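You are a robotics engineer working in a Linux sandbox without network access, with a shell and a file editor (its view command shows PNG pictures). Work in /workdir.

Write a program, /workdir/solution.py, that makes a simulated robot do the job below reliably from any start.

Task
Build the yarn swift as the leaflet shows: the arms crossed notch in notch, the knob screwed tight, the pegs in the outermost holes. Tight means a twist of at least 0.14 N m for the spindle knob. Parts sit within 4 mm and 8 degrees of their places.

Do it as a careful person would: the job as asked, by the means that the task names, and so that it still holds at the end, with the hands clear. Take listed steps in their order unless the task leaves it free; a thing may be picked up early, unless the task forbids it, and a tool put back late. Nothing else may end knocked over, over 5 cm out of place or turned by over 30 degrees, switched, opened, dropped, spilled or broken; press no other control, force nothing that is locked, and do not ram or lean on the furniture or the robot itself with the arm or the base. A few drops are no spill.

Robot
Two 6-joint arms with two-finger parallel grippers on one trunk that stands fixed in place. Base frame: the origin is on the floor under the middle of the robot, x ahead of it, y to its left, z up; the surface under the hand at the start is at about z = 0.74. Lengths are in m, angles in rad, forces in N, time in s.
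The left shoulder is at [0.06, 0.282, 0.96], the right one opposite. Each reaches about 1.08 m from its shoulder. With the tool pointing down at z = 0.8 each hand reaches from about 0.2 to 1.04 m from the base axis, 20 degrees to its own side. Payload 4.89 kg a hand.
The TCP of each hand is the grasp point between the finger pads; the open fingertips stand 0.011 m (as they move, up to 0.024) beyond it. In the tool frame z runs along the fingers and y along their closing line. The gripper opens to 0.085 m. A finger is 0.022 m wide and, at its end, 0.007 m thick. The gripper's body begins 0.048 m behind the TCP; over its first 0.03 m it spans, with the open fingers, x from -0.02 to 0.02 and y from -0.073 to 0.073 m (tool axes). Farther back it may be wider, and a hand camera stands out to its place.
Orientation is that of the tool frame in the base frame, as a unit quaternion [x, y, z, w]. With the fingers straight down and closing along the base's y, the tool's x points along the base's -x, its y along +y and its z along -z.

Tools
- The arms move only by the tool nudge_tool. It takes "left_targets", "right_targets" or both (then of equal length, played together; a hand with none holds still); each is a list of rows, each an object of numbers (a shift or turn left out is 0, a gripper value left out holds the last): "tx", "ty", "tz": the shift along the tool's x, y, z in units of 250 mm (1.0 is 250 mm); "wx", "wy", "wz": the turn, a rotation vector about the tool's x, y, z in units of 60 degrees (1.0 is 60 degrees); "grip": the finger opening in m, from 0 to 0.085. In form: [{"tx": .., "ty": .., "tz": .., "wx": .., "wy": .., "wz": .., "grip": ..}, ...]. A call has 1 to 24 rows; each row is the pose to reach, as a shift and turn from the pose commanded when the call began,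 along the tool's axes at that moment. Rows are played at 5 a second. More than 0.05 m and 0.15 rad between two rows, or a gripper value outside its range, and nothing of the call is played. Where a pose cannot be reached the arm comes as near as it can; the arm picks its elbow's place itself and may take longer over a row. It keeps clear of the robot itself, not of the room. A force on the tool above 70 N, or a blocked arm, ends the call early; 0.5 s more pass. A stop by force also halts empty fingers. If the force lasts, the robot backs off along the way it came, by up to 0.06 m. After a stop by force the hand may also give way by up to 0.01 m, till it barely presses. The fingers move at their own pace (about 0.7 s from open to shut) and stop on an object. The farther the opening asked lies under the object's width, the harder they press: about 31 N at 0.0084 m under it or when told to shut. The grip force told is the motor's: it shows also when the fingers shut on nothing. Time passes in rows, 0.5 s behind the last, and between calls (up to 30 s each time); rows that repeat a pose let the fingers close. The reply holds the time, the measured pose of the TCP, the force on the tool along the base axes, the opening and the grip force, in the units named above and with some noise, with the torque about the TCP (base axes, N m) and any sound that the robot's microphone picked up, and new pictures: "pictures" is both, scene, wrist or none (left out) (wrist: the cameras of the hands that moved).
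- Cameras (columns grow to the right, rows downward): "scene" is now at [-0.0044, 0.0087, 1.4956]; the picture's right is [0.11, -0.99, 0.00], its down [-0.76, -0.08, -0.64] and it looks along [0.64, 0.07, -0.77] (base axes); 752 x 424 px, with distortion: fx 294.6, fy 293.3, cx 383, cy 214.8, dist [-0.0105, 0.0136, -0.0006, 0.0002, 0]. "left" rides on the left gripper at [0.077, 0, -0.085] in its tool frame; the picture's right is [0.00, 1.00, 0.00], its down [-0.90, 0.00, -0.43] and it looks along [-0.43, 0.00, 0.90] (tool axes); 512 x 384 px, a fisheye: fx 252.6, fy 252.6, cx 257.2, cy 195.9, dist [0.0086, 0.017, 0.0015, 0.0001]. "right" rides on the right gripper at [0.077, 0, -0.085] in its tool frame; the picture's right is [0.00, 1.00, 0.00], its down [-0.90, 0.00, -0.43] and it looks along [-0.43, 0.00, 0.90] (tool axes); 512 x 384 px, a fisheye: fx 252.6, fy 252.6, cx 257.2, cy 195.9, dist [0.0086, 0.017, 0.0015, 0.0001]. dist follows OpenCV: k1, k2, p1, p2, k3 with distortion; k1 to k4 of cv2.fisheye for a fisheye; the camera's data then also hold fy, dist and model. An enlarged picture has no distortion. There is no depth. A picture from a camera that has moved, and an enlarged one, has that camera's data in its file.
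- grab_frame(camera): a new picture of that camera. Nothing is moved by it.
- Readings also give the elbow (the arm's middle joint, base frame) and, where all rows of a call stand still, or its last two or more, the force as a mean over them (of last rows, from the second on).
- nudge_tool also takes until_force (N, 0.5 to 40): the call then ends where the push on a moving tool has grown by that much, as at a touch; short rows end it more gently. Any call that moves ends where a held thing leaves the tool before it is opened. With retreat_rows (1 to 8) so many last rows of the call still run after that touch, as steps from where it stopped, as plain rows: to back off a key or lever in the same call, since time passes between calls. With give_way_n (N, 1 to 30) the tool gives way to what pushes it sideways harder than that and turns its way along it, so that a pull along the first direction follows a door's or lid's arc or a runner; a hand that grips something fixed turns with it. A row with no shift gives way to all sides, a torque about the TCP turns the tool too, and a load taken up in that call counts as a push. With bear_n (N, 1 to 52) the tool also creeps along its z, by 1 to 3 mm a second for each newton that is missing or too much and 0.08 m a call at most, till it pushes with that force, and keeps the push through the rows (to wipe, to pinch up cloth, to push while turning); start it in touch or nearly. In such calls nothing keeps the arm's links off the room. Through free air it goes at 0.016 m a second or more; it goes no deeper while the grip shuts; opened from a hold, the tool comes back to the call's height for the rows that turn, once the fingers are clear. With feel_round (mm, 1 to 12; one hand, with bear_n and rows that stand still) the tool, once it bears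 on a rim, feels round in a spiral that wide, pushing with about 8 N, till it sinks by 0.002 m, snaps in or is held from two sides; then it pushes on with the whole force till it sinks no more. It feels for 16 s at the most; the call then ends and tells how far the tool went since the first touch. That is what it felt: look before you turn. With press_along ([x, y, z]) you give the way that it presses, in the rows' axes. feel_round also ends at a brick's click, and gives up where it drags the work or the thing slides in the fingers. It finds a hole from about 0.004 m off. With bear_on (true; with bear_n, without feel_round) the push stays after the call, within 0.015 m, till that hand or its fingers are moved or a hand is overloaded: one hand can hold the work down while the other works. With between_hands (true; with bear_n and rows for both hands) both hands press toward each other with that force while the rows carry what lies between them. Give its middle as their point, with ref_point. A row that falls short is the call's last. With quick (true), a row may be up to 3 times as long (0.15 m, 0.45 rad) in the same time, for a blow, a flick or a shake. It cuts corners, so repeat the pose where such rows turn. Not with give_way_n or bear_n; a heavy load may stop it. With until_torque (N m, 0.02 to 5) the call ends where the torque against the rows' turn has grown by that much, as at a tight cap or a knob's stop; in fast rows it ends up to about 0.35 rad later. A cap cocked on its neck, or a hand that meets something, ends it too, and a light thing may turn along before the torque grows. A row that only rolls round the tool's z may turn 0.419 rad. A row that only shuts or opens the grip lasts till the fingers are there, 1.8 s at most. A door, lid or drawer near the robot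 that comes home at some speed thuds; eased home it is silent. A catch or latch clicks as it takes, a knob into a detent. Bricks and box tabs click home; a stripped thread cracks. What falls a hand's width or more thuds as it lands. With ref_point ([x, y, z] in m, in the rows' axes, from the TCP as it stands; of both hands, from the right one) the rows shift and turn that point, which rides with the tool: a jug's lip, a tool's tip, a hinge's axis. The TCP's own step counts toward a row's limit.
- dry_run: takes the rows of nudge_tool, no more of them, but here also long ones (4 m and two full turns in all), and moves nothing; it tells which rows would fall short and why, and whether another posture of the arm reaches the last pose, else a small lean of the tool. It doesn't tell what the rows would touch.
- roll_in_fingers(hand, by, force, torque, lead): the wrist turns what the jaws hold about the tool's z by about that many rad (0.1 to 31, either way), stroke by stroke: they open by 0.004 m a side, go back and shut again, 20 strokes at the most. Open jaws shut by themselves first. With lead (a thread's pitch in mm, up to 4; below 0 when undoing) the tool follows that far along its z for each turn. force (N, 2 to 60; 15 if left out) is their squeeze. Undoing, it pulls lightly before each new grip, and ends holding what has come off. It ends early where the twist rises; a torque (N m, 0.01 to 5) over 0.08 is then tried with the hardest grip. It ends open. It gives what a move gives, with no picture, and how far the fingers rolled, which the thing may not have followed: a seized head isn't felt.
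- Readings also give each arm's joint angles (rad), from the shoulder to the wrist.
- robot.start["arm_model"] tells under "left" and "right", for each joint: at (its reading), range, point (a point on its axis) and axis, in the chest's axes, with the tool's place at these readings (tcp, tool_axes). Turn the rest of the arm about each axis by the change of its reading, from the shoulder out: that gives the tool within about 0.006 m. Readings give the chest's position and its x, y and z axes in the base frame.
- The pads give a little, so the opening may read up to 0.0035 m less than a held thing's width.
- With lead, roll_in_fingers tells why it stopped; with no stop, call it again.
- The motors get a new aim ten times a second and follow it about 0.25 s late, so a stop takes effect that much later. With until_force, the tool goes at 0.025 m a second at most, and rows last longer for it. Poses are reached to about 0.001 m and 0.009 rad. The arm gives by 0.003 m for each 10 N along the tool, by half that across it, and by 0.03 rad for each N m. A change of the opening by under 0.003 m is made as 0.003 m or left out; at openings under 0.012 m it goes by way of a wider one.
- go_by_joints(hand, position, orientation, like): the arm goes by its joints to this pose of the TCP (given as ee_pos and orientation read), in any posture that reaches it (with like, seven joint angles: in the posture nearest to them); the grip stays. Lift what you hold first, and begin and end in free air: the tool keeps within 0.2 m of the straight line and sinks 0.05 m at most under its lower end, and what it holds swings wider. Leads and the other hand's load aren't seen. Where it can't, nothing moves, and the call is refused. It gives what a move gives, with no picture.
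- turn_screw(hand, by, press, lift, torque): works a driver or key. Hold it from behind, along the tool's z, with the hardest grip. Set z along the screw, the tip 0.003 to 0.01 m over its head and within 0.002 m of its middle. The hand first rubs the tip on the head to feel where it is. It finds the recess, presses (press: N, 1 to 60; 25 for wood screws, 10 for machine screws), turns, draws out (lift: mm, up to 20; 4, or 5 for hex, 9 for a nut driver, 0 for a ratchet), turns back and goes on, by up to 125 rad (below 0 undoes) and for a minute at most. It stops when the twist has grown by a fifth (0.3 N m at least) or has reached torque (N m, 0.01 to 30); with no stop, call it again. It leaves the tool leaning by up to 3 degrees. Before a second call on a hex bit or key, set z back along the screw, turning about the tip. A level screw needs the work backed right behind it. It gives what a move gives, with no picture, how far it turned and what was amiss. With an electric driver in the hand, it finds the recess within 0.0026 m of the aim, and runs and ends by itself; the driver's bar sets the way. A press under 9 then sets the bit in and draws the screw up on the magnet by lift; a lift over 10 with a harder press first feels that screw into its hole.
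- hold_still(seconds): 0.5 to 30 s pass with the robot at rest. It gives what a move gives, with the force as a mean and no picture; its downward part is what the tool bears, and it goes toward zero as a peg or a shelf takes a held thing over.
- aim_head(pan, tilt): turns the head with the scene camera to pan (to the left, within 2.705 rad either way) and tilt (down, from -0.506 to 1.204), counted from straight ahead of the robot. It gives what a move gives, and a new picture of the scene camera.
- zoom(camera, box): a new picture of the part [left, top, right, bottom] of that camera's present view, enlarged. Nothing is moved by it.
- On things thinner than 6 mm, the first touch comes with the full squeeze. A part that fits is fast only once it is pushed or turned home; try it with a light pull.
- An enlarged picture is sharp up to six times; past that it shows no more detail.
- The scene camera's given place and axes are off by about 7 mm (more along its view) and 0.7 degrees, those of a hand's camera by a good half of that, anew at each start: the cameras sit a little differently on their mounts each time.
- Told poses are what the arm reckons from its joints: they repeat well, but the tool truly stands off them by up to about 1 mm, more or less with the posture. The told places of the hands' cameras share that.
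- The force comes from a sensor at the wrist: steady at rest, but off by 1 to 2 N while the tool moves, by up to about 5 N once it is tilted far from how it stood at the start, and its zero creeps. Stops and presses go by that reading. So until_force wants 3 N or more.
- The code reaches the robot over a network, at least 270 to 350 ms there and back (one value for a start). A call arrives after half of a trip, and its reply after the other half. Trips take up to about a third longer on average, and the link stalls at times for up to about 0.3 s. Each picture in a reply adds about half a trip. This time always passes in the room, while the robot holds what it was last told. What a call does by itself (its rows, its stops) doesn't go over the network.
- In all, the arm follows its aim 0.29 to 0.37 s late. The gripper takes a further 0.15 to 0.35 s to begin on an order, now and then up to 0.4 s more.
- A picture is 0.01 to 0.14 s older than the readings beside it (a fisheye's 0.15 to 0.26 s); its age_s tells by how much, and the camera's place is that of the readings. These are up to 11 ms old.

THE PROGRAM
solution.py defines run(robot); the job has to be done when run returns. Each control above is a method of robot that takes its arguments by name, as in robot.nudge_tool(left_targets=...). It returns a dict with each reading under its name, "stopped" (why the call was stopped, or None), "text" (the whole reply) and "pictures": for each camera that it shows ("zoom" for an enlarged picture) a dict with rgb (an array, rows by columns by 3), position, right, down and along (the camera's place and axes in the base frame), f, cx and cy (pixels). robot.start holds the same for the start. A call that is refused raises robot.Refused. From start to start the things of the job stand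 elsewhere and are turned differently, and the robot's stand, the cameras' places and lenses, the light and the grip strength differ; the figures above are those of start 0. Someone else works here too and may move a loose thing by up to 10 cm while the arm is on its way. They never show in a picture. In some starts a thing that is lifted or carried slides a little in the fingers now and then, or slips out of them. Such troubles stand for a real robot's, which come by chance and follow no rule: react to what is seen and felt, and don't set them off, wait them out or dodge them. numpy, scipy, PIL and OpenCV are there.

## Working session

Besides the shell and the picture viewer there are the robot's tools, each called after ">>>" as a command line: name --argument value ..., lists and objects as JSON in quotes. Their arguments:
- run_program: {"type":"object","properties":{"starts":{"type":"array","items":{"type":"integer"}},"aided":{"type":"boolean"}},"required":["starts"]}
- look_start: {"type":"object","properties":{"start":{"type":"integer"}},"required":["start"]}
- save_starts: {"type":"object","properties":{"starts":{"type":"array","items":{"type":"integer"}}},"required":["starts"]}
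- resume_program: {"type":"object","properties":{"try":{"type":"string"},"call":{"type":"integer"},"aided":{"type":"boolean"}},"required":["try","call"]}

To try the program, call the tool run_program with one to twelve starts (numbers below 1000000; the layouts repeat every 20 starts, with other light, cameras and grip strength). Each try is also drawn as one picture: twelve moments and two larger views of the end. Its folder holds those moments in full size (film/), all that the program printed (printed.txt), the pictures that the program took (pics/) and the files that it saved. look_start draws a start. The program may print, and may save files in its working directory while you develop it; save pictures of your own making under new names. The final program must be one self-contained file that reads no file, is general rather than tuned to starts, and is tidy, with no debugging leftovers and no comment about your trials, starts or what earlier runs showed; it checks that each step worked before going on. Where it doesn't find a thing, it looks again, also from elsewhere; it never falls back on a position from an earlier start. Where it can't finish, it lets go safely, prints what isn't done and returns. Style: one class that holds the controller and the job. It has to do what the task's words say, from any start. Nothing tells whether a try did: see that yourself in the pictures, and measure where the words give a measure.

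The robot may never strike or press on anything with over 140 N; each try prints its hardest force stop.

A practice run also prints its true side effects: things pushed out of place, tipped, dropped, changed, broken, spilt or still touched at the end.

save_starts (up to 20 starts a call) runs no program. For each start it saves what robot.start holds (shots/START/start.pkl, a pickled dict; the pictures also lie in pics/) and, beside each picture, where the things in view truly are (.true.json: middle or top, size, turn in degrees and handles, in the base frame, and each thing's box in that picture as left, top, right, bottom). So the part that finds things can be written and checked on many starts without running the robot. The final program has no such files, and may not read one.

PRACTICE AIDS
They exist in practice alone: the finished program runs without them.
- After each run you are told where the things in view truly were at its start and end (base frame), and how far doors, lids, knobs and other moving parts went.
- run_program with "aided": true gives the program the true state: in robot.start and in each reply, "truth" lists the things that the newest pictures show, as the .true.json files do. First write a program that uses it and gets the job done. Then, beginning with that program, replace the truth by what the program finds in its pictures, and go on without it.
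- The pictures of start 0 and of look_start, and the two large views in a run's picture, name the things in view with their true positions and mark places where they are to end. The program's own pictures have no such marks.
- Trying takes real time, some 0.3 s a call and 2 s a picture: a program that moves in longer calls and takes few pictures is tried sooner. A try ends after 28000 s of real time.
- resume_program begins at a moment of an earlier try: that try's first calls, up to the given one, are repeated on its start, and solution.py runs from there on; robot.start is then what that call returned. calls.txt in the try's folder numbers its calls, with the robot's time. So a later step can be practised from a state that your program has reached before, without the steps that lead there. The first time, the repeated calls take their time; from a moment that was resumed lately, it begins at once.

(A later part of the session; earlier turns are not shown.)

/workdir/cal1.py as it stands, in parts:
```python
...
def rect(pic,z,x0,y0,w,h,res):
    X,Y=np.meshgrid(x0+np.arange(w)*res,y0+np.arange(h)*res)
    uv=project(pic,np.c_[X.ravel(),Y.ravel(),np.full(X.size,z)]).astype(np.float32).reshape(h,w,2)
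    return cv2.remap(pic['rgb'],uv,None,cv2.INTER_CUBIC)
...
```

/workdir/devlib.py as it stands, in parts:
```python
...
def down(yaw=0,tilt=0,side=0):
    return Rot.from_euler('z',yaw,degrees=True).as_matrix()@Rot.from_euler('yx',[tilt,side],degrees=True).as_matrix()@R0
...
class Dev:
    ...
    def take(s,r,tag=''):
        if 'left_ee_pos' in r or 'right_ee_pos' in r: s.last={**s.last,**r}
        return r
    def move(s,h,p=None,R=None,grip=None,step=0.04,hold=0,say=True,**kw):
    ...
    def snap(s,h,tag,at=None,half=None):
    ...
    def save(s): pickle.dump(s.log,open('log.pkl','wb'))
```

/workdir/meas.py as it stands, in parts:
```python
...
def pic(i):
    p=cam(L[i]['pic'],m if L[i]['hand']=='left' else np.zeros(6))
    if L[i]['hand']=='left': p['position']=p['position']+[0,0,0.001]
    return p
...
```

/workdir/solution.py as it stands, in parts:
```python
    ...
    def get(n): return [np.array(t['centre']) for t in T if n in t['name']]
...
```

View /workdir/tmp/a.png

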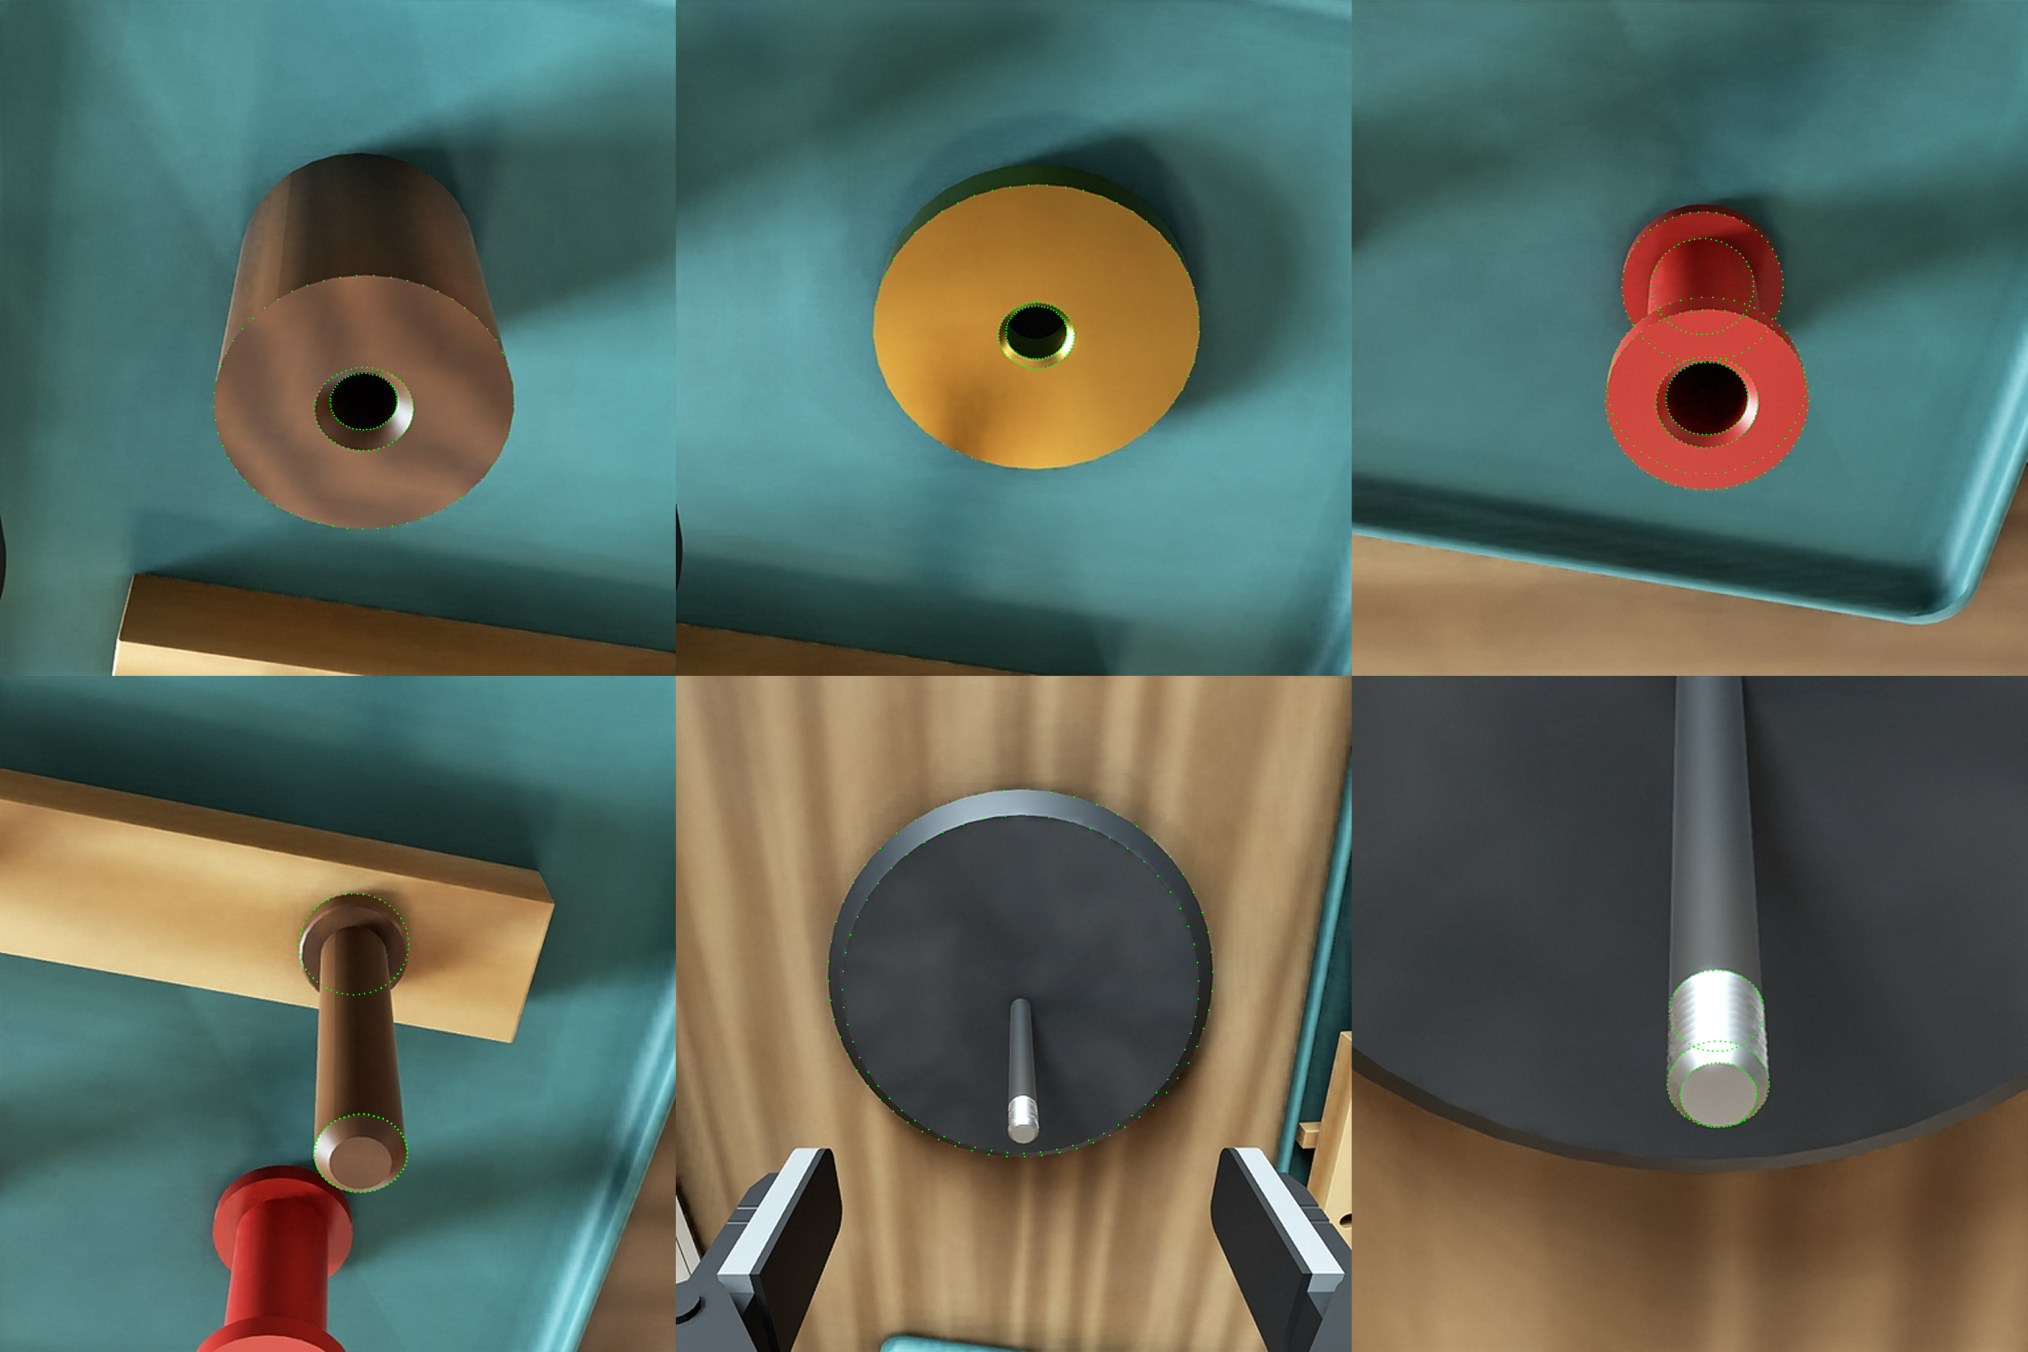

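```bash
cd /workdir; cat > meas2.py <<'EOF'
from meas import *
import json
def ray(p,u,v):
    d=np.array(p['right'])*(u-p['cx'])/p['f']+np.array(p['down'])*(v-p['cy'])/p['f']+np.array(p['along']); return np.array(p['position']),d
def at(p,u,v,z):
    o,d=ray(p,u,v); return o+d*(z-o[2])/d[2]
p=json.load(open('runs/002_start0/pics/001_zoom.json'))
a,b=at(p,162,354,.74),at(p,578,376,.74); print('leaflet',a,b,np.linalg.norm(a-b))
for z in(.9,.95,1.0,1.05):
    c,d=at(p,155,31,z),at(p,611,50,z); print(z,c,d,np.linalg.norm(c-d))
p=json.load(open('runs/002_start0/pics/007_zoom.json')); print('foot in scene',at(p,400,36,.854))
p=pic(23); k=512/1024/.66
print('rack',at(p,553*k,(904-676)*k,.765),at(p,513*k,(1042-676)*k,.765))
ims=[rect(pic(22),0.765,0.49,0.33,600,700,0.0004),rect(pic(24),0.765,0.49,0.33,600,700,0.0004),cv2.resize(rect(pic(10),0.771,0.43,0.055,1000,600,0.0001),(1000,600))]
ims[2]=np.vstack([ims[2],np.zeros((100,1000,3),np.uint8)])
cv2.imwrite('tmp/a.png',np.hstack(ims)[...,::-1])
EOF
python3 meas2.py
```

```text
leaflet [0.8069 0.3217 0.74  ] [ 0.8189 -0.0912  0.74  ] 0.4130820749833912
0.9 [1.142  0.3844 0.9   ] [ 1.1531 -0.1058  0.9   ] 0.4903369460233976
0.95 [1.0457 0.3528 0.95  ] [ 1.056  -0.0962  0.95  ] 0.44917366982935825
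1.0 [0.9495 0.3213 1.    ] [ 0.9588 -0.0866  1.    ] 0.40801039363531877
1.05 [0.8533 0.2898 1.05  ] [ 0.8616 -0.077   1.05  ] 0.36684711744127924
foot in scene [0.6332 0.0847 0.854 ]
rack [0.6202 0.5346 0.765 ] [0.6488 0.5293 0.765 ]
```

View /workdir/tmp/a.png

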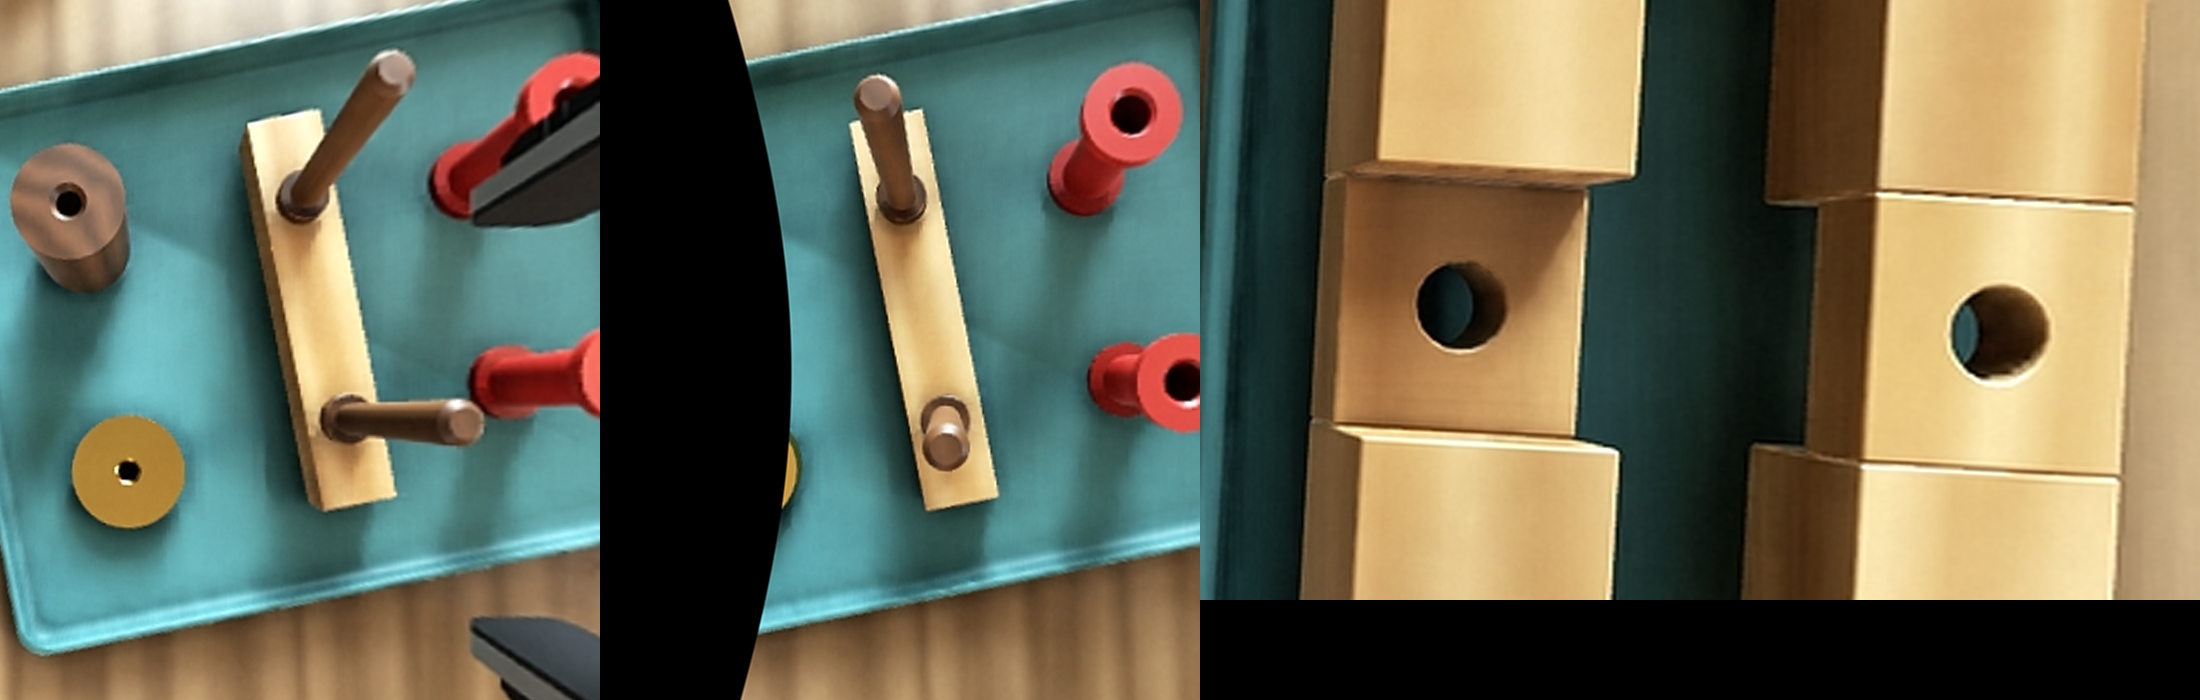

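```bash
cd /workdir; cat > vis.py <<'EOF'
from collections import namedtuple
from functools import lru_cache

import cv2
import numpy as np
from scipy.optimize import least_squares
from scipy.spatial.transform import Rotation

MM = 0.001
UP = np.array([0.0, 0.0, 1.0])

# Half sections of the turned parts: (radius, height) in mm.
SECTIONS = {
    "foot": [(0, 0), (80, 0), (80, 14), (72, 22), (4, 22), (4, 101), (4, 112.5), (3, 114), (0, 114)],
    "tip": [(0, -25), (4, -25), (4, -13), (4, -1.5), (3, 0), (0, 0)],
    "column": [(6.5, 0), (20, 0), (20, 45), (6.5, 45), (4.5, 43), (4.5, 2)],
    "ring": [(5.5, 0), (24, 0), (24, 8), (5.5, 8), (4.5, 7), (4.5, 1)],
    "collar": [(5.5, 0), (14, 0), (14, 8), (5.5, 8), (4.5, 7), (4.5, 1)],
    "knob": [(5.5, 0), (18, 0), (18, 12), (17, 19), (10, 23), (0, 24), (0, 16), (4, 16), (4, 1.5)],
    "peg": [(0, 0), (3, 0), (4, 1.5), (4, 18), (10, 18), (10, 22), (6, 22), (6, 86), (4, 88), (0, 88)],
    "roller": [(8, 0), (16, 0), (16, 5), (10.3, 5), (10.3, 49), (16, 49), (16, 54), (8, 54), (6.5, 52.5), (6.5, 1.5)],
}
ARM_HALF_LENGTH, ARM_HALF_WIDTH, ARM_HEIGHT, NOTCH_HALF = 0.18, 0.013, 0.018, 0.0134
ARM_HOLES = np.array([-0.165, -0.135, -0.105, 0.105, 0.135, 0.165])

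Shot = namedtuple("Shot", "rgb tensor field free camera focal centre bend")
Sighting = namedtuple("Sighting", "pose support")


def frame(position=(0, 0, 0), rotation=np.eye(3)):
    pose = np.eye(4)
    pose[:3, :3], pose[:3, 3] = rotation, position
    return pose


def turn(vector):
    return Rotation.from_rotvec(vector).as_matrix()


def apply(pose, points):
    return np.asarray(points) @ pose[:3, :3].T + pose[:3, 3]


def unit(vectors):
    return vectors / np.maximum(np.linalg.norm(vectors, axis=-1, keepdims=True), 1e-12)


def stepped(pose, step):
    """The pose shifted by step[:3] and turned about its own origin by step[3:], in base axes."""
    return frame(pose[:3, 3] + step[:3], turn(step[3:]) @ pose[:3, :3])


def project(shot, points):
    local = (points - shot.camera[:3, 3]) @ shot.camera[:3, :3]
    if shot.bend is None:
        scale = 1 / np.maximum(local[..., 2], 1e-3)
    else:
        radius = np.maximum(np.hypot(local[..., 0], local[..., 1]), 1e-9)
        angle = np.arctan2(radius, local[..., 2])
        scale = angle * np.polyval([*shot.bend[::-1], 1], angle ** 2) / radius
    return local[..., :2] * scale[..., None] * shot.focal + shot.centre


def sample(image, pixels, mode=cv2.INTER_LINEAR):
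    """Values of an image at pixel positions of shape (rows, columns, 2); zero outside."""
    return cv2.remap(image, np.ascontiguousarray(pixels, np.float32), None, mode)


def edge_maps(rgb):
    """The colour structure tensor, and the edge direction (doubled angle) weighted by its clarity."""
    lab = cv2.GaussianBlur(cv2.cvtColor(rgb.astype(np.float32) / 255, cv2.COLOR_RGB2Lab), (0, 0), 0.9)
    across, along = (cv2.Scharr(lab, -1, *order, scale=1 / 32) for order in ((1, 0), (0, 1)))
    tensor = np.dstack([(across ** 2).sum(2), (across * along).sum(2), (along ** 2).sum(2)])
    energy = tensor[..., 0] + tensor[..., 2]
    floor = 3 * np.percentile(energy, 40) + 0.5
    field = np.dstack([tensor[..., 0] - tensor[..., 2], 2 * tensor[..., 1]]) / (energy + floor)[..., None]
    return tensor, field.astype(np.float32)


def shrunk(shot, factor):
    rgb = cv2.resize(shot.rgb, None, fx=1 / factor, fy=1 / factor, interpolation=cv2.INTER_AREA)
    free = cv2.resize(shot.free, rgb.shape[1::-1], interpolation=cv2.INTER_NEAREST)
    return Shot(rgb, *edge_maps(rgb), free, shot.camera, shot.focal / factor,
                (shot.centre + 0.5) / factor - 0.5, shot.bend)


@lru_cache(None)
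def section_mask(kind):
    """The inside of a turned part in tenths of a millimetre, a little shrunk so that grazing rays pass."""
    corners = np.round(np.array(SECTIONS[kind]) * 10 + [0, 300]).astype(np.int32)
    mask = np.zeros(corners.max(0)[::-1] + 10, np.uint8)
    cv2.fillPoly(mask, [corners], 1)
    return cv2.erode(mask, np.ones((5, 5), np.uint8))


def inside(kind, points):
    if kind in SECTIONS:
        place = np.stack([np.hypot(points[..., 0], points[..., 1]), points[..., 2] + 0.03], -1) * 1e4
        return sample(section_mask(kind), place, cv2.INTER_NEAREST) > 0
    x, y, z = np.moveaxis(np.abs(points - [0, 0, ARM_HEIGHT / 2]), -1, 0) + 0.2 * MM
    toward_notch = (points[..., 2] - ARM_HEIGHT / 2) * (1 if kind == "lower arm" else -1)
    notch = (x < NOTCH_HALF + 0.4 * MM) & (toward_notch > -0.2 * MM)
    return (x < ARM_HALF_LENGTH) & (y < ARM_HALF_WIDTH) & (z < ARM_HEIGHT / 2) & ~notch


def circle(radius, centre, spacing):
    angles = np.linspace(0, 2 * np.pi, int(np.clip(2 * np.pi * radius / spacing, 12, 120)), endpoint=False)
    outward = np.c_[np.cos(angles), np.sin(angles), 0 * angles]
    return centre + radius * outward, np.cross(UP, outward)


def line(start, end, spacing):
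    start, end = np.array(start, float), np.array(end, float)
    count = int(np.clip(np.linalg.norm(end - start) / spacing, 1, 60))
    share = (np.arange(count)[:, None] + 0.5) / count
    return start + share * (end - start), np.tile(unit(end - start), (count, 1))


def turned_edges(kind, eye, spacing):
    corners = np.array(SECTIONS[kind]) * MM
    for (r0, z0), (r1, z1) in zip(corners, np.roll(corners, -1, 0)):
        if r0 > 0:
            yield circle(r0, [0, 0, z0], spacing)
        if z1 > z0:
            cosine = (r0 + (r1 - r0) / (z1 - z0) * (eye[2] - z0)) / max(np.hypot(*eye[:2]), 1e-6)
            for side in (-1, 1) if abs(cosine) < 1 else ():
                angle = np.arctan2(eye[1], eye[0]) + side * np.arccos(cosine)
                outward = np.array([np.cos(angle), np.sin(angle), 0])
                yield line(r0 * outward + z0 * UP, r1 * outward + z1 * UP, spacing)


def arm_edges(kind, spacing):
    flat, notched = (0, ARM_HEIGHT) if kind == "lower arm" else (ARM_HEIGHT, 0)
    half = [(ARM_HALF_LENGTH, flat), (ARM_HALF_LENGTH, notched), (NOTCH_HALF, notched), (NOTCH_HALF, ARM_HEIGHT / 2)]
    side = half + [(-x, z) for x, z in half[::-1]]
    for (x0, z0), (x1, z1) in zip(side, side[1:] + side[:1]):
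        yield line((x0, -ARM_HALF_WIDTH, z0), (x0, ARM_HALF_WIDTH, z0), spacing)
        for y in (-ARM_HALF_WIDTH, ARM_HALF_WIDTH):
            yield line((x0, y, z0), (x1, y, z1), 2 * spacing)
    for x in ARM_HOLES:
        yield circle(4.3 * MM, [x, 0, ARM_HEIGHT], spacing / 2)
    yield circle(4.8 * MM, [0, 0, ARM_HEIGHT / 2 if kind == "lower arm" else ARM_HEIGHT], spacing / 2)


def outline(shot, kind, pose, gap=3.0):
    """Points about gap pixels apart on the part's edges that face the camera, and their tangents (base frame)."""
    eye = apply(np.linalg.inv(pose), shot.camera[:3, 3])
    spacing = gap * np.linalg.norm(eye) / shot.focal[0]
    pieces = turned_edges(kind, eye, spacing) if kind in SECTIONS else arm_edges(kind, spacing)
    points, tangents = (np.vstack(part) for part in zip(*pieces))
    march = np.geomspace(0.6 * MM, 0.11, 48)
    seen = ~inside(kind, points[:, None] + march[:, None] * unit(eye - points)[:, None]).any(1)
    return apply(pose, points[seen]), tangents[seen] @ pose[:3, :3].T


def image_edges(shot, points, tangents):
    """Pixels and unit normals of edge points, and which of them lie in the usable part of the picture."""
    pixels = project(shot, points)
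    along = unit(project(shot, points + 1e-4 * tangents) - pixels)
    usable = sample(shot.free, pixels[None], cv2.INTER_NEAREST)[0] > 0
    return pixels, np.c_[-along[:, 1], along[:, 0]], usable


def doubled(normals):
    return np.c_[normals[:, 0] ** 2 - normals[:, 1] ** 2, 2 * normals[:, 0] * normals[:, 1]]


def nearest_edges(shot, pixels, normals, window):
    """For each point the offset along its normal to the likeliest edge, and how clear that edge is."""
    offsets = np.arange(-window - 1, window + 1.1, 0.5)
    places = pixels[:, None] + offsets[:, None] * normals[:, None]
    weights = np.c_[normals[:, 0] ** 2, 2 * normals[:, 0] * normals[:, 1], normals[:, 1] ** 2]
    strength = np.sqrt(np.maximum((sample(shot.tensor, places, cv2.INTER_CUBIC) * weights[:, None]).sum(2), 0))
    clarity = (sample(shot.field, places) * doubled(normals)[:, None]).sum(2)[:, 1:-1]
    before, here, after = strength[:, :-2], strength[:, 1:-1], strength[:, 2:]
    clarity = np.where((here > before) & (here >= after), np.maximum(clarity, 0), 0)
    best = np.arange(len(pixels)), (clarity * here ** 0.3 * np.exp(-0.5 * (offsets[1:-1] / window) ** 2)).argmax(1)
    shift = 0.25 * (after[best] - before[best]) / np.maximum(2 * here[best] - before[best] - after[best], 1e-6)
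    return offsets[1:-1][best[1]] + np.clip(shift, -0.25, 0.25), clarity[best]


def match(shot, kind, pose, window):
    """Model points, the picture's edge pixels that belong to them, their normals and their clarity."""
    points, tangents = outline(shot, kind, pose)
    pixels, normals, usable = image_edges(shot, points, tangents)
    if usable.sum() < 12:
        return None
    offsets, clarity = nearest_edges(shot, pixels[usable], normals[usable], window)
    return points[usable], pixels[usable] + offsets[:, None] * normals[usable], normals[usable], clarity


def fit(shot, kind, prior, spread, start=None, windows=(5, 3, 2, 1.5)):
    """Refines a pose on the edges; spread says how far each of its six values may lie from the prior."""
    step = np.zeros(6) if start is None else np.array(start, float)
    for window in windows:
        pose = stepped(prior, step)
        found = match(shot, kind, pose, window)
        if found is None:
            return Sighting(pose, 0.0)
        points, targets, normals, clarity = found
        pixels = project(shot, points)
        misses = ((targets - pixels) * normals).sum(1)
        pull = np.stack([((project(shot, points + 1e-5 * axis) - pixels) * normals).sum(1) * 1e5
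                         for axis in np.eye(3)], 1)
        slopes = np.c_[pull, np.cross(points - pose[:3, 3], pull)]
        stiffness = np.diag(1 / np.maximum(spread, 1e-6) ** 2)
        change = np.zeros(6)
        for scale in (window, window / 2, window / 3, window / 4):
            weights = clarity / (1 + ((misses - slopes @ change) / scale) ** 2) ** 2 * min(1, 60 / len(points))
            change = np.linalg.solve((slopes.T * weights) @ slopes + stiffness,
                                     (slopes.T * weights) @ misses - stiffness @ step)
        step += change
    support = np.mean((np.abs(misses - slopes @ change) < 1.0) & (clarity > 0.4))
    return Sighting(stepped(prior, step), float(support))


def scan(shot, kind, pose, shifts):
    """How well the part's edges lie on the picture's for each shift of the pose."""
    points, tangents = outline(shot, kind, pose, gap=4.0)
    _, normals, _ = image_edges(shot, points, tangents)
    keep = np.unique(np.linspace(0, len(points) - 1, 140).astype(int))
    pixels = project(shot, points[keep] + shifts[:, None])
    usable = sample(shot.free, pixels, cv2.INTER_NEAREST) > 0
    response = (sample(shot.field, pixels) * doubled(normals[keep])).sum(2)
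    return (response * usable).sum(1) / np.maximum(usable.sum(1), 0.3 * len(keep))


def search(shot, kind, prior, radius, spread, count=3):
    """The best fitting poses within radius of the prior, sideways; the best comes first."""
    pixel = np.linalg.norm(prior[:3, 3] - shot.camera[:3, 3]) / shot.focal[0]
    factor = int(np.clip(round(0.6 * MM / pixel), 1, 6))
    coarse = shrunk(shot, factor) if factor > 1 else shot
    pitch = 1.5 * pixel * factor
    steps = np.arange(-int(radius / pitch), int(radius / pitch) + 1) * pitch
    scores = np.zeros((len(steps), len(steps)), np.float32)
    cells = np.array_split(np.arange(len(steps)), int(np.ceil(2 * radius / 0.05)))
    for rows in cells:
        for columns in cells:
            shifts = np.stack(np.meshgrid(steps[rows], steps[columns], [0], indexing="ij"), -1).reshape(-1, 3)
            middle = shifts.mean(0)
            scores[np.ix_(rows, columns)] = scan(coarse, kind, frame(middle) @ prior,
                                                 shifts - middle).reshape(len(rows), -1)
    peaks = np.argwhere(scores == cv2.dilate(scores, np.ones((7, 7), np.uint8)))
    found = []
    for row, column in sorted(peaks, key=lambda peak: -scores[tuple(peak)])[:count]:
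        seen = fit(coarse, kind, prior, spread, [steps[row], steps[column], 0, 0, 0, 0], (3, 2, 1.5))
        if factor > 1:
            step = np.r_[seen.pose[:3, 3] - prior[:3, 3],
                         Rotation.from_matrix(seen.pose[:3, :3] @ prior[:3, :3].T).as_rotvec()]
            seen = fit(shot, kind, prior, spread, step, (factor + 1, 3, 2, 1.5))
        found.append(seen)
    return sorted(found, key=lambda seen: -seen.support)
EOF
cat > dbg.py <<'EOF'
from vis import *
import vis
def overlay(shot, items, k=1):
    im=shot.rgb.copy(); im[shot.free==0]=(im[shot.free==0]*0.6+[0,0,90]).astype(np.uint8)
    im=cv2.resize(im,None,fx=k,fy=k,interpolation=cv2.INTER_CUBIC)
    for kind,pose in items:
        p,t=outline(shot,kind,pose); px,n,u=image_edges(shot,p,t); o,c=nearest_edges(shot,px,n,1.5)
        for q,a,b,us in zip(px,o,c,u):
            if not us: continue
            x,y=((q+.5)*k-.5).round().astype(int)
            im[max(y,0):y+1+(k>1),max(x,0):x+1+(k>1)]=(0,255,0) if abs(a)<1 and b>.4 else (255,0,255)
    return im
def sheet(ims,out,cols,scale=1):
    h=max(i.shape[0] for i in ims);w=max(i.shape[1] for i in ims)
    M=np.zeros((h*((len(ims)+cols-1)//cols),w*cols,3),np.uint8)
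    for k,i in enumerate(ims): M[h*(k//cols):h*(k//cols)+i.shape[0],w*(k%cols):w*(k%cols)+i.shape[1]]=i
    if scale!=1: M=cv2.resize(M,None,fx=scale,fy=scale,interpolation=cv2.INTER_AREA)
    cv2.imwrite(out,M[...,::-1])
def plain(pic):
    A=Rotation.from_matrix(np.array([pic['right'],pic['down'],pic['along']]).T).as_matrix()
    return Shot(pic['rgb'],*edge_maps(pic['rgb']),np.ones(pic['rgb'].shape[:2],np.uint8),frame(pic['position'],A),np.array([pic['f'],pic.get('fy',pic['f'])]),np.array([pic['cx'],pic['cy']]),np.array(pic['dist']) if pic.get('model')=='fisheye' else None)
EOF
cat > t1.py <<'EOF'
from meas import *
from dbg import *
import time
ims=[]
for i,kind,c in [(19,'column',(.521,.422,.745)),(21,'ring',(.541,.52,.745)),(23,'peg',(.628,.498,.747)),(25,'roller',(.707,.482,.745)),(27,'collar',(.537,-.332,.745)),(29,'knob',(.526,-.272,.745)),(17,'foot',(.66,.088,.74)),(13,'tip',(.66,.088,.854)),(16,'tip',(.66,.088,.854)),(10,'lower arm',(.459,.085,.753)),(10,'upper arm',(.509,.088,.753)),(11,'upper arm',(.509,.088,.753))]:
    s=plain(pic(i)); t=time.time()
    r=search(s,kind,frame(c,turn(UP*np.radians(-86.7))),0.01,np.array([.01,.01,.005,0,0,.02*('arm' in kind)]))
    print(kind,(r[0].pose[:3,3]*1e3).round(2),[round(x.support,2) for x in r],round(time.time()-t,2))
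    ims.append(overlay(s,[(kind,r[0].pose)]))
sheet(ims,'tmp/a.png',4)
EOF
python3 t1.py
```

```text
column [521.8  422.25 745.09] [0.97, 0.17, 0.13] 0.12
ring [541.06 520.34 745.14] [0.91, 0.06, 0.05] 0.09
peg [628.58 497.94 747.23] [0.77, 0.23, 0.2] 0.11
roller [706.99 482.53 745.18] [0.84, 0.07] 0.11
collar [ 534.89 -335.86  749.49] [0.89, 0.08, 0.07] 0.09
knob [ 523.76 -276.58  750.02] [0.45] 0.05
foot [659.92  88.28 740.29] [0.93, 0.33, 0.29] 0.06
tip [660.34  88.25 854.58] [0.74, 0.61, 0.4] 0.08
tip [659.84  88.32 854.24] [0.77, 0.54, 0.21] 0.09
lower arm [460.3   85.25 751.95] [0.81, 0.43, 0.42] 0.13
upper arm [510.78  88.34 751.87] [0.82, 0.55, 0.53] 0.12
upper arm [509.99  88.12 753.31] [0.8, 0.36, 0.36] 0.08
```

View /workdir/tmp/a.png

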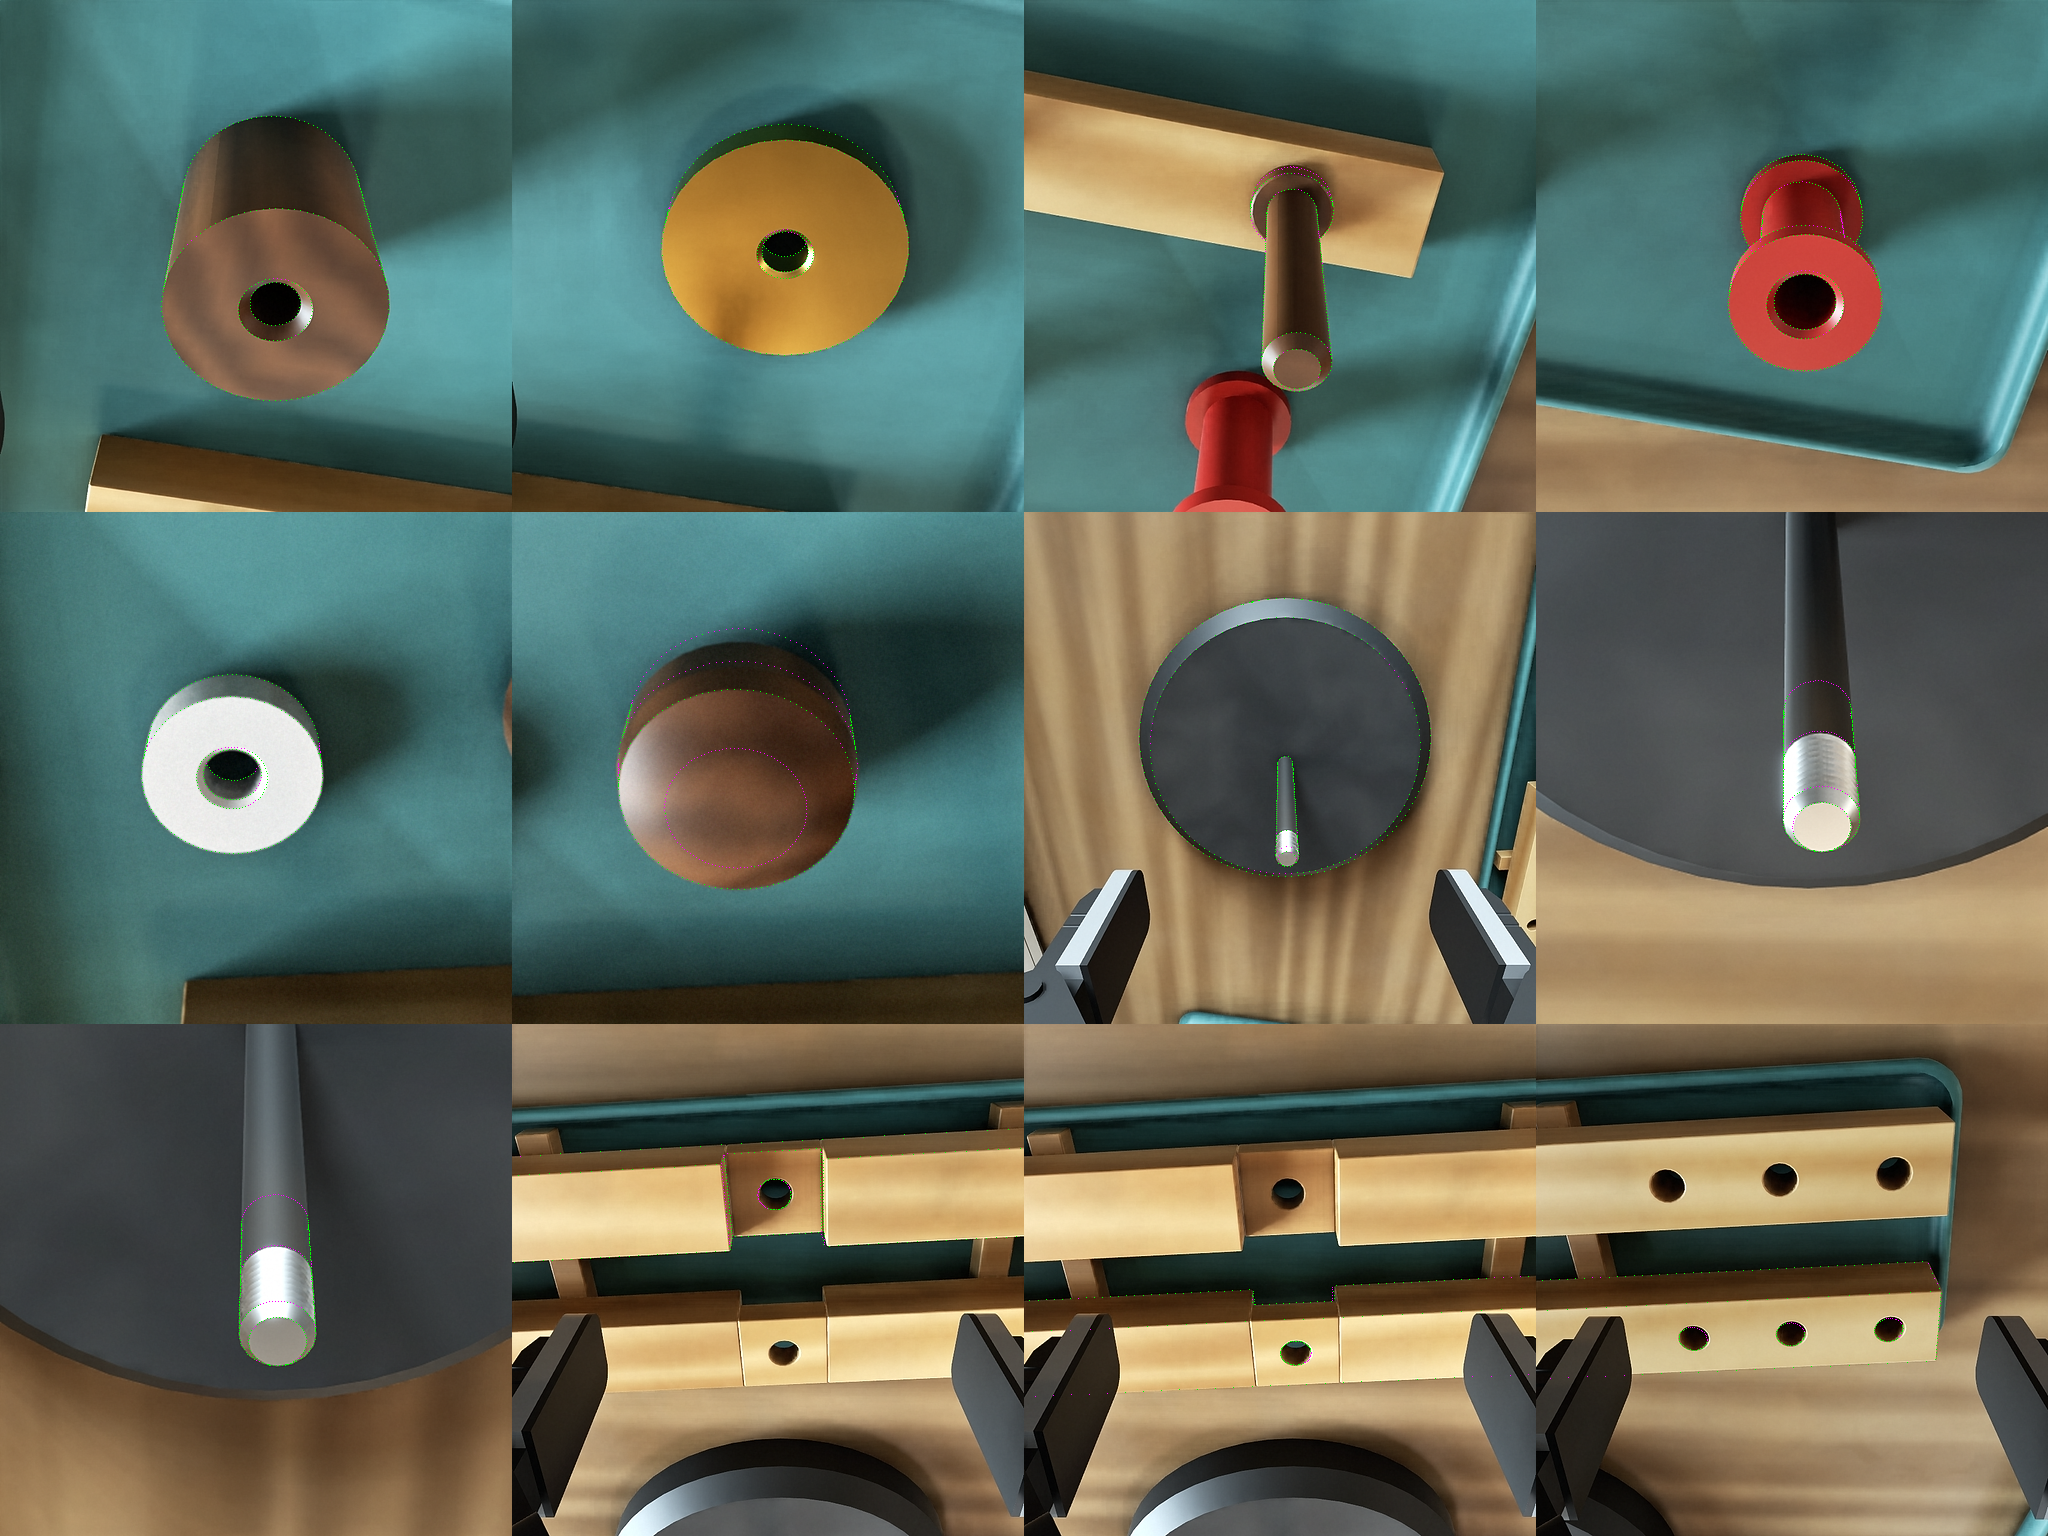

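```bash
cd /workdir; cat > solution.py <<'EOF'
import sys; sys.path.insert(0,'/workdir')
from devlib import *
def run(robot):
    d=Dev(robot)
    T=robot.start['truth']
    def get(n): return [np.array(t['centre']) for t in T if n in t['name']]
    foot=get('foot')[0]
    d.move('right',[0.5,-0.45,1.05])
    d.move('left',[0.55,0.33,0.9],down(0))
    print('small moves')
    p=d.cmd['left'][0].copy()
    for dd in ([.0003,0,0],[.0003,0,0],[-.0003,0,0],[-.0003,0,0],[0,.0003,0],[0,.0003,0],[0,-.0003,0],[0,-.0003,0],[0,0,-.003],[0,0,-.003],[0,0,.003]):
        p=p+dd; d.move('left',p)
    print('touch')
    for g in (0.085,0.06,0.04,0.025,0.012):
        tip=0.024-0.013*((g-.009)/.076)**2
        d.move('left',[0.66,0.088-0.0,0.9],down(0),grip=g,hold=3) if False else None
        d.move('left',[0.66,0.25,0.9],down(0),grip=g,hold=3); d.snap('left','grip%g'%g)
        d.move('left',[0.66,0.25,0.74+tip+0.008])
        r=d.move('left',[0.66,0.25,0.74+tip-0.008],step=0.0008,until_force=4)
        r=d.take(robot.hold_still(seconds=0.5)); print(g,r['left_ee_pos'],r['left_ft_force'])
    d.move('left',[0.66,0.25,0.95])
    d.cams['scene']=d.take(robot.aim_head(pan=0,tilt=0.05))['pictures']['scene']
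    def show(h,n,c,z,g,shut,side):
        d.move(h,[c[0],c[1],0.95],down(0),grip=g); d.move(h,[c[0],c[1],z]); d.move(h,grip=shut,hold=3); d.snap(h,n+' held')
        d.move(h,[c[0],c[1],0.95]); r=d.take(robot.hold_still(seconds=1.0)); print(r[h+'_ft_force']); d.snap(h,n+' held'); 
        P=np.array([0.45,side*0.1,1.42]); d.move(h,P,hold=2); d.snap('scene',n,P-[0,0,.03],62)
        d.snap('scene','gripper',P+[0,0,.07],150)
        d.move(h,P,down(side*-90),hold=2); d.snap('scene',n,P-[0,0,.03],62);d.snap('scene','gripper',P+[0,0,.07],150)
        d.move(h,[c[0],c[1],0.95],down(0))
        d.move(h,[c[0],c[1],z+0.025]); d.move(h,[c[0],c[1],z-0.002],step=0.002,until_force=5); d.move(h,grip=g,hold=2); d.move(h,[c[0],c[1],0.95])
    show('left','peg',get('peg')[0],0.835-0.022+0.024,0.03,0.0,1)
    show('right','knob',get('knob')[0],0.745+0.006+0.0225,0.05,0.0,-1)
    d.save()
EOF
```

```text
(no output)
```

>>> run_program --starts '[0]' --aided true

```text
start 0: the program ran to its end; ended at 137 s after 76 calls; force stops 0; side effects: none; picture: runs/004_start0/film.png
truly, at the start (base frame, m): swift foot middle [0.66, 0.088, 0.797], turned -90.0 degrees; spindle column middle [0.521, 0.422, 0.767], turned -101.0 degrees; thrust ring middle [0.541, 0.52, 0.749], turned -101.0 degrees; nylon collar middle [0.537, -0.332, 0.749], turned -180.0 degrees; swift arm middle [0.459, 0.085, 0.762], turned -87.0 degrees; swift arm middle [0.509, 0.088, 0.762], turned -87.0 degrees; swift peg middle [0.628, 0.498, 0.791], turned -101.0 degrees; yarn roller middle [0.707, 0.482, 0.772], turned -101.0 degrees; swift peg middle [0.611, 0.41, 0.791], turned -101.0 degrees; yarn roller middle [0.689, 0.394, 0.772], turned -101.0 degrees; swift peg middle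 [0.593, -0.216, 0.791], turned -87.0 degrees; yarn roller middle [0.724, -0.249, 0.772], turned 9.0 degrees; swift peg middle [0.598, -0.306, 0.791], turned -87.0 degrees; yarn roller middle [0.641, -0.287, 0.772], turned -86.0 degrees; spindle knob middle [0.526, -0.272, 0.757], turned -40.0 degrees; spindle parts tray middle [0.619, 0.454, 0.751], turned -101.0 degrees
truly, at the end (base frame, m): swift foot middle [0.66, 0.088, 0.797], turned -90.0 degrees; spindle column middle [0.521, 0.422, 0.767], turned -101.0 degrees; thrust ring middle [0.541, 0.52, 0.749], turned -101.0 degrees; nylon collar middle [0.537, -0.332, 0.749], turned -180.0 degrees; swift arm middle [0.459, 0.085, 0.762], turned -87.0 degrees; swift arm middle [0.509, 0.088, 0.762], turned -87.0 degrees; swift peg middle [0.628, 0.498, 0.791], turned -102.0 degrees; yarn roller middle [0.707, 0.482, 0.772], turned -101.0 degrees; swift peg middle [0.611, 0.41, 0.791], turned -101.0 degrees; yarn roller middle [0.689, 0.394, 0.772], turned -101.0 degrees; swift peg middle [0.593, -0.216, 0.791], turned -87.0 degrees; yarn roller middle [0.724, -0.249, 0.772], turned 9.0 degrees; swift peg middle [0.598, -0.306, 0.791], turned -87.0 degrees; yarn roller middle [0.641, -0.287, 0.772], turned -86.0 degrees; spindle knob middle [0.526, -0.272, 0.757], turned -40.0 degrees; spindle parts tray middle [0.619, 0.454, 0.751], turned -101.0 degrees
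15 31.0 stop None real 1.8
left t 99.0 to [0.628 0.498 0.835] err mm [ 1.  -0.1  1.3] mrad [0. 0. 0.] F [-0.9, -0.2, 4.3] T [0.01, -0.03, 0.01] w 0.0115 30.7 stop None real 4.5
left t 101.2 to [0.628 0.498 0.835] err mm [ 1.   0.  -0.5] mrad [0. 0. 0.] F [-0.3, -0.3, 0.7] T [0.05, -0.02, 0.0] w 0.0305 0.0 stop None real 2.3
left t 102.8 to [0.628 0.498 0.95 ] err mm [ 1.2  0.2 -0.7] mrad [0. 0. 0.] F [-0.5, -0.4, 0.2] T [0.06, -0.06, -0.02] w 0.0305 0.0 stop None real 1.3
right t 104.9 to [ 0.526 -0.272  0.95 ] err mm [-0.1  0.5  0.2] mrad [-2.  2.  0.] F [0.4, -0.2, -0.1] T [0.04, 0.06, 0.02] w 0.0504 0.1 stop None real 1.5
right t 106.9 to [ 0.526  -0.272   0.7735] err mm [-0.4  0.3 -0.3] mrad [0. 2. 0.] F [0.0, 0.0, 0.5] T [0.0, 0.01, 0.02] w 0.0499 0.2 stop None real 1.4
right t 109.3 to [ 0.526  -0.272   0.7735] err mm [-0.4  0.2 -0.1] mrad [0. 0. 0.] F [-0.3, 0.1, 0.7] T [0.01, -0.02, 0.02] w 0.0355 30.7 stop None real 3.3
snap 11 knob held real 1.0
right t 111.7 to [ 0.526 -0.272  0.95 ] err mm [-0.2  0.1  0.1] mrad [0. 0. 0.] F [0.2, 0.1, -0.2] T [-0.05, 0.05, 0.0] w 0.0355 30.9 stop None real 2.8
[-0.1, 0.1, -0.4]
snap 12 knob held real 1.0
right t 118.0 to [ 0.45 -0.1   1.42] err mm [0.3 0.1 0.4] mrad [0. 0. 0.] F [0.4, -0.2, -0.3] T [0.02, 0.06, 0.01] w 0.0355 30.4 stop None real 5.0
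snap 13 knob real 0.8
snap 14 gripper real 1.0
right t 122.6 to [ 0.45 -0.1   1.42] err mm [0.4 0.1 0. ] mrad [0.  2.8 2.8] F [0.0, -0.2, -0.2] T [0.01, 0.01, 0.01] w 0.0355 31.0 stop None real 5.7
snap 15 knob real 1.1
snap 16 gripper real 0.9
right t 127.1 to [ 0.526 -0.272  0.95 ] err mm [ 0.  -0.1  0.6] mrad [ 2. -6.  0.] F [0.1, 0.2, 0.2] T [-0.04, 0.02, 0.03] w 0.0355 30.5 stop None real 4.6
right t 128.8 to [ 0.526  -0.272   0.7985] err mm [-0.3  0.1 -0.1] mrad [ 2. -4.  2.] F [-0.1, 0.2, 0.6] T [-0.07, 0.01, 0.01] w 0.0355 30.6 stop None real 2.0
right t 132.9 to [ 0.526  -0.272   0.7715] err mm [-0.3 -0.1  2.1] mrad [2. 0. 2.] F [0.5, -0.1, 0.6] T [0.01, 0.04, 0.03] w 0.0355 30.7 stop stopped in row 14 (right hand): the force on the tool changed by as much as was asked; the commanded pose now lies on the row's line, as far along as the tool got real 5.1
right t 134.9 to [ 0.5257 -0.2721  0.7736] err mm [0.  0.1 0. ] mrad [0. 0. 0.] F [0.3, 0.1, 0.4] T [-0.01, 0.06, 0.02] w 0.0497 0.0 stop None real 2.5
right t 136.9 to [ 0.526 -0.272  0.95 ] err mm [ 0.   0.2 -0.4] mrad [ 0. -2. -0.] F [-0.3, 0.0, -0.5] T [0.0, -0.02, -0.01] w 0.0497 0.2 stop None real 1.5
```

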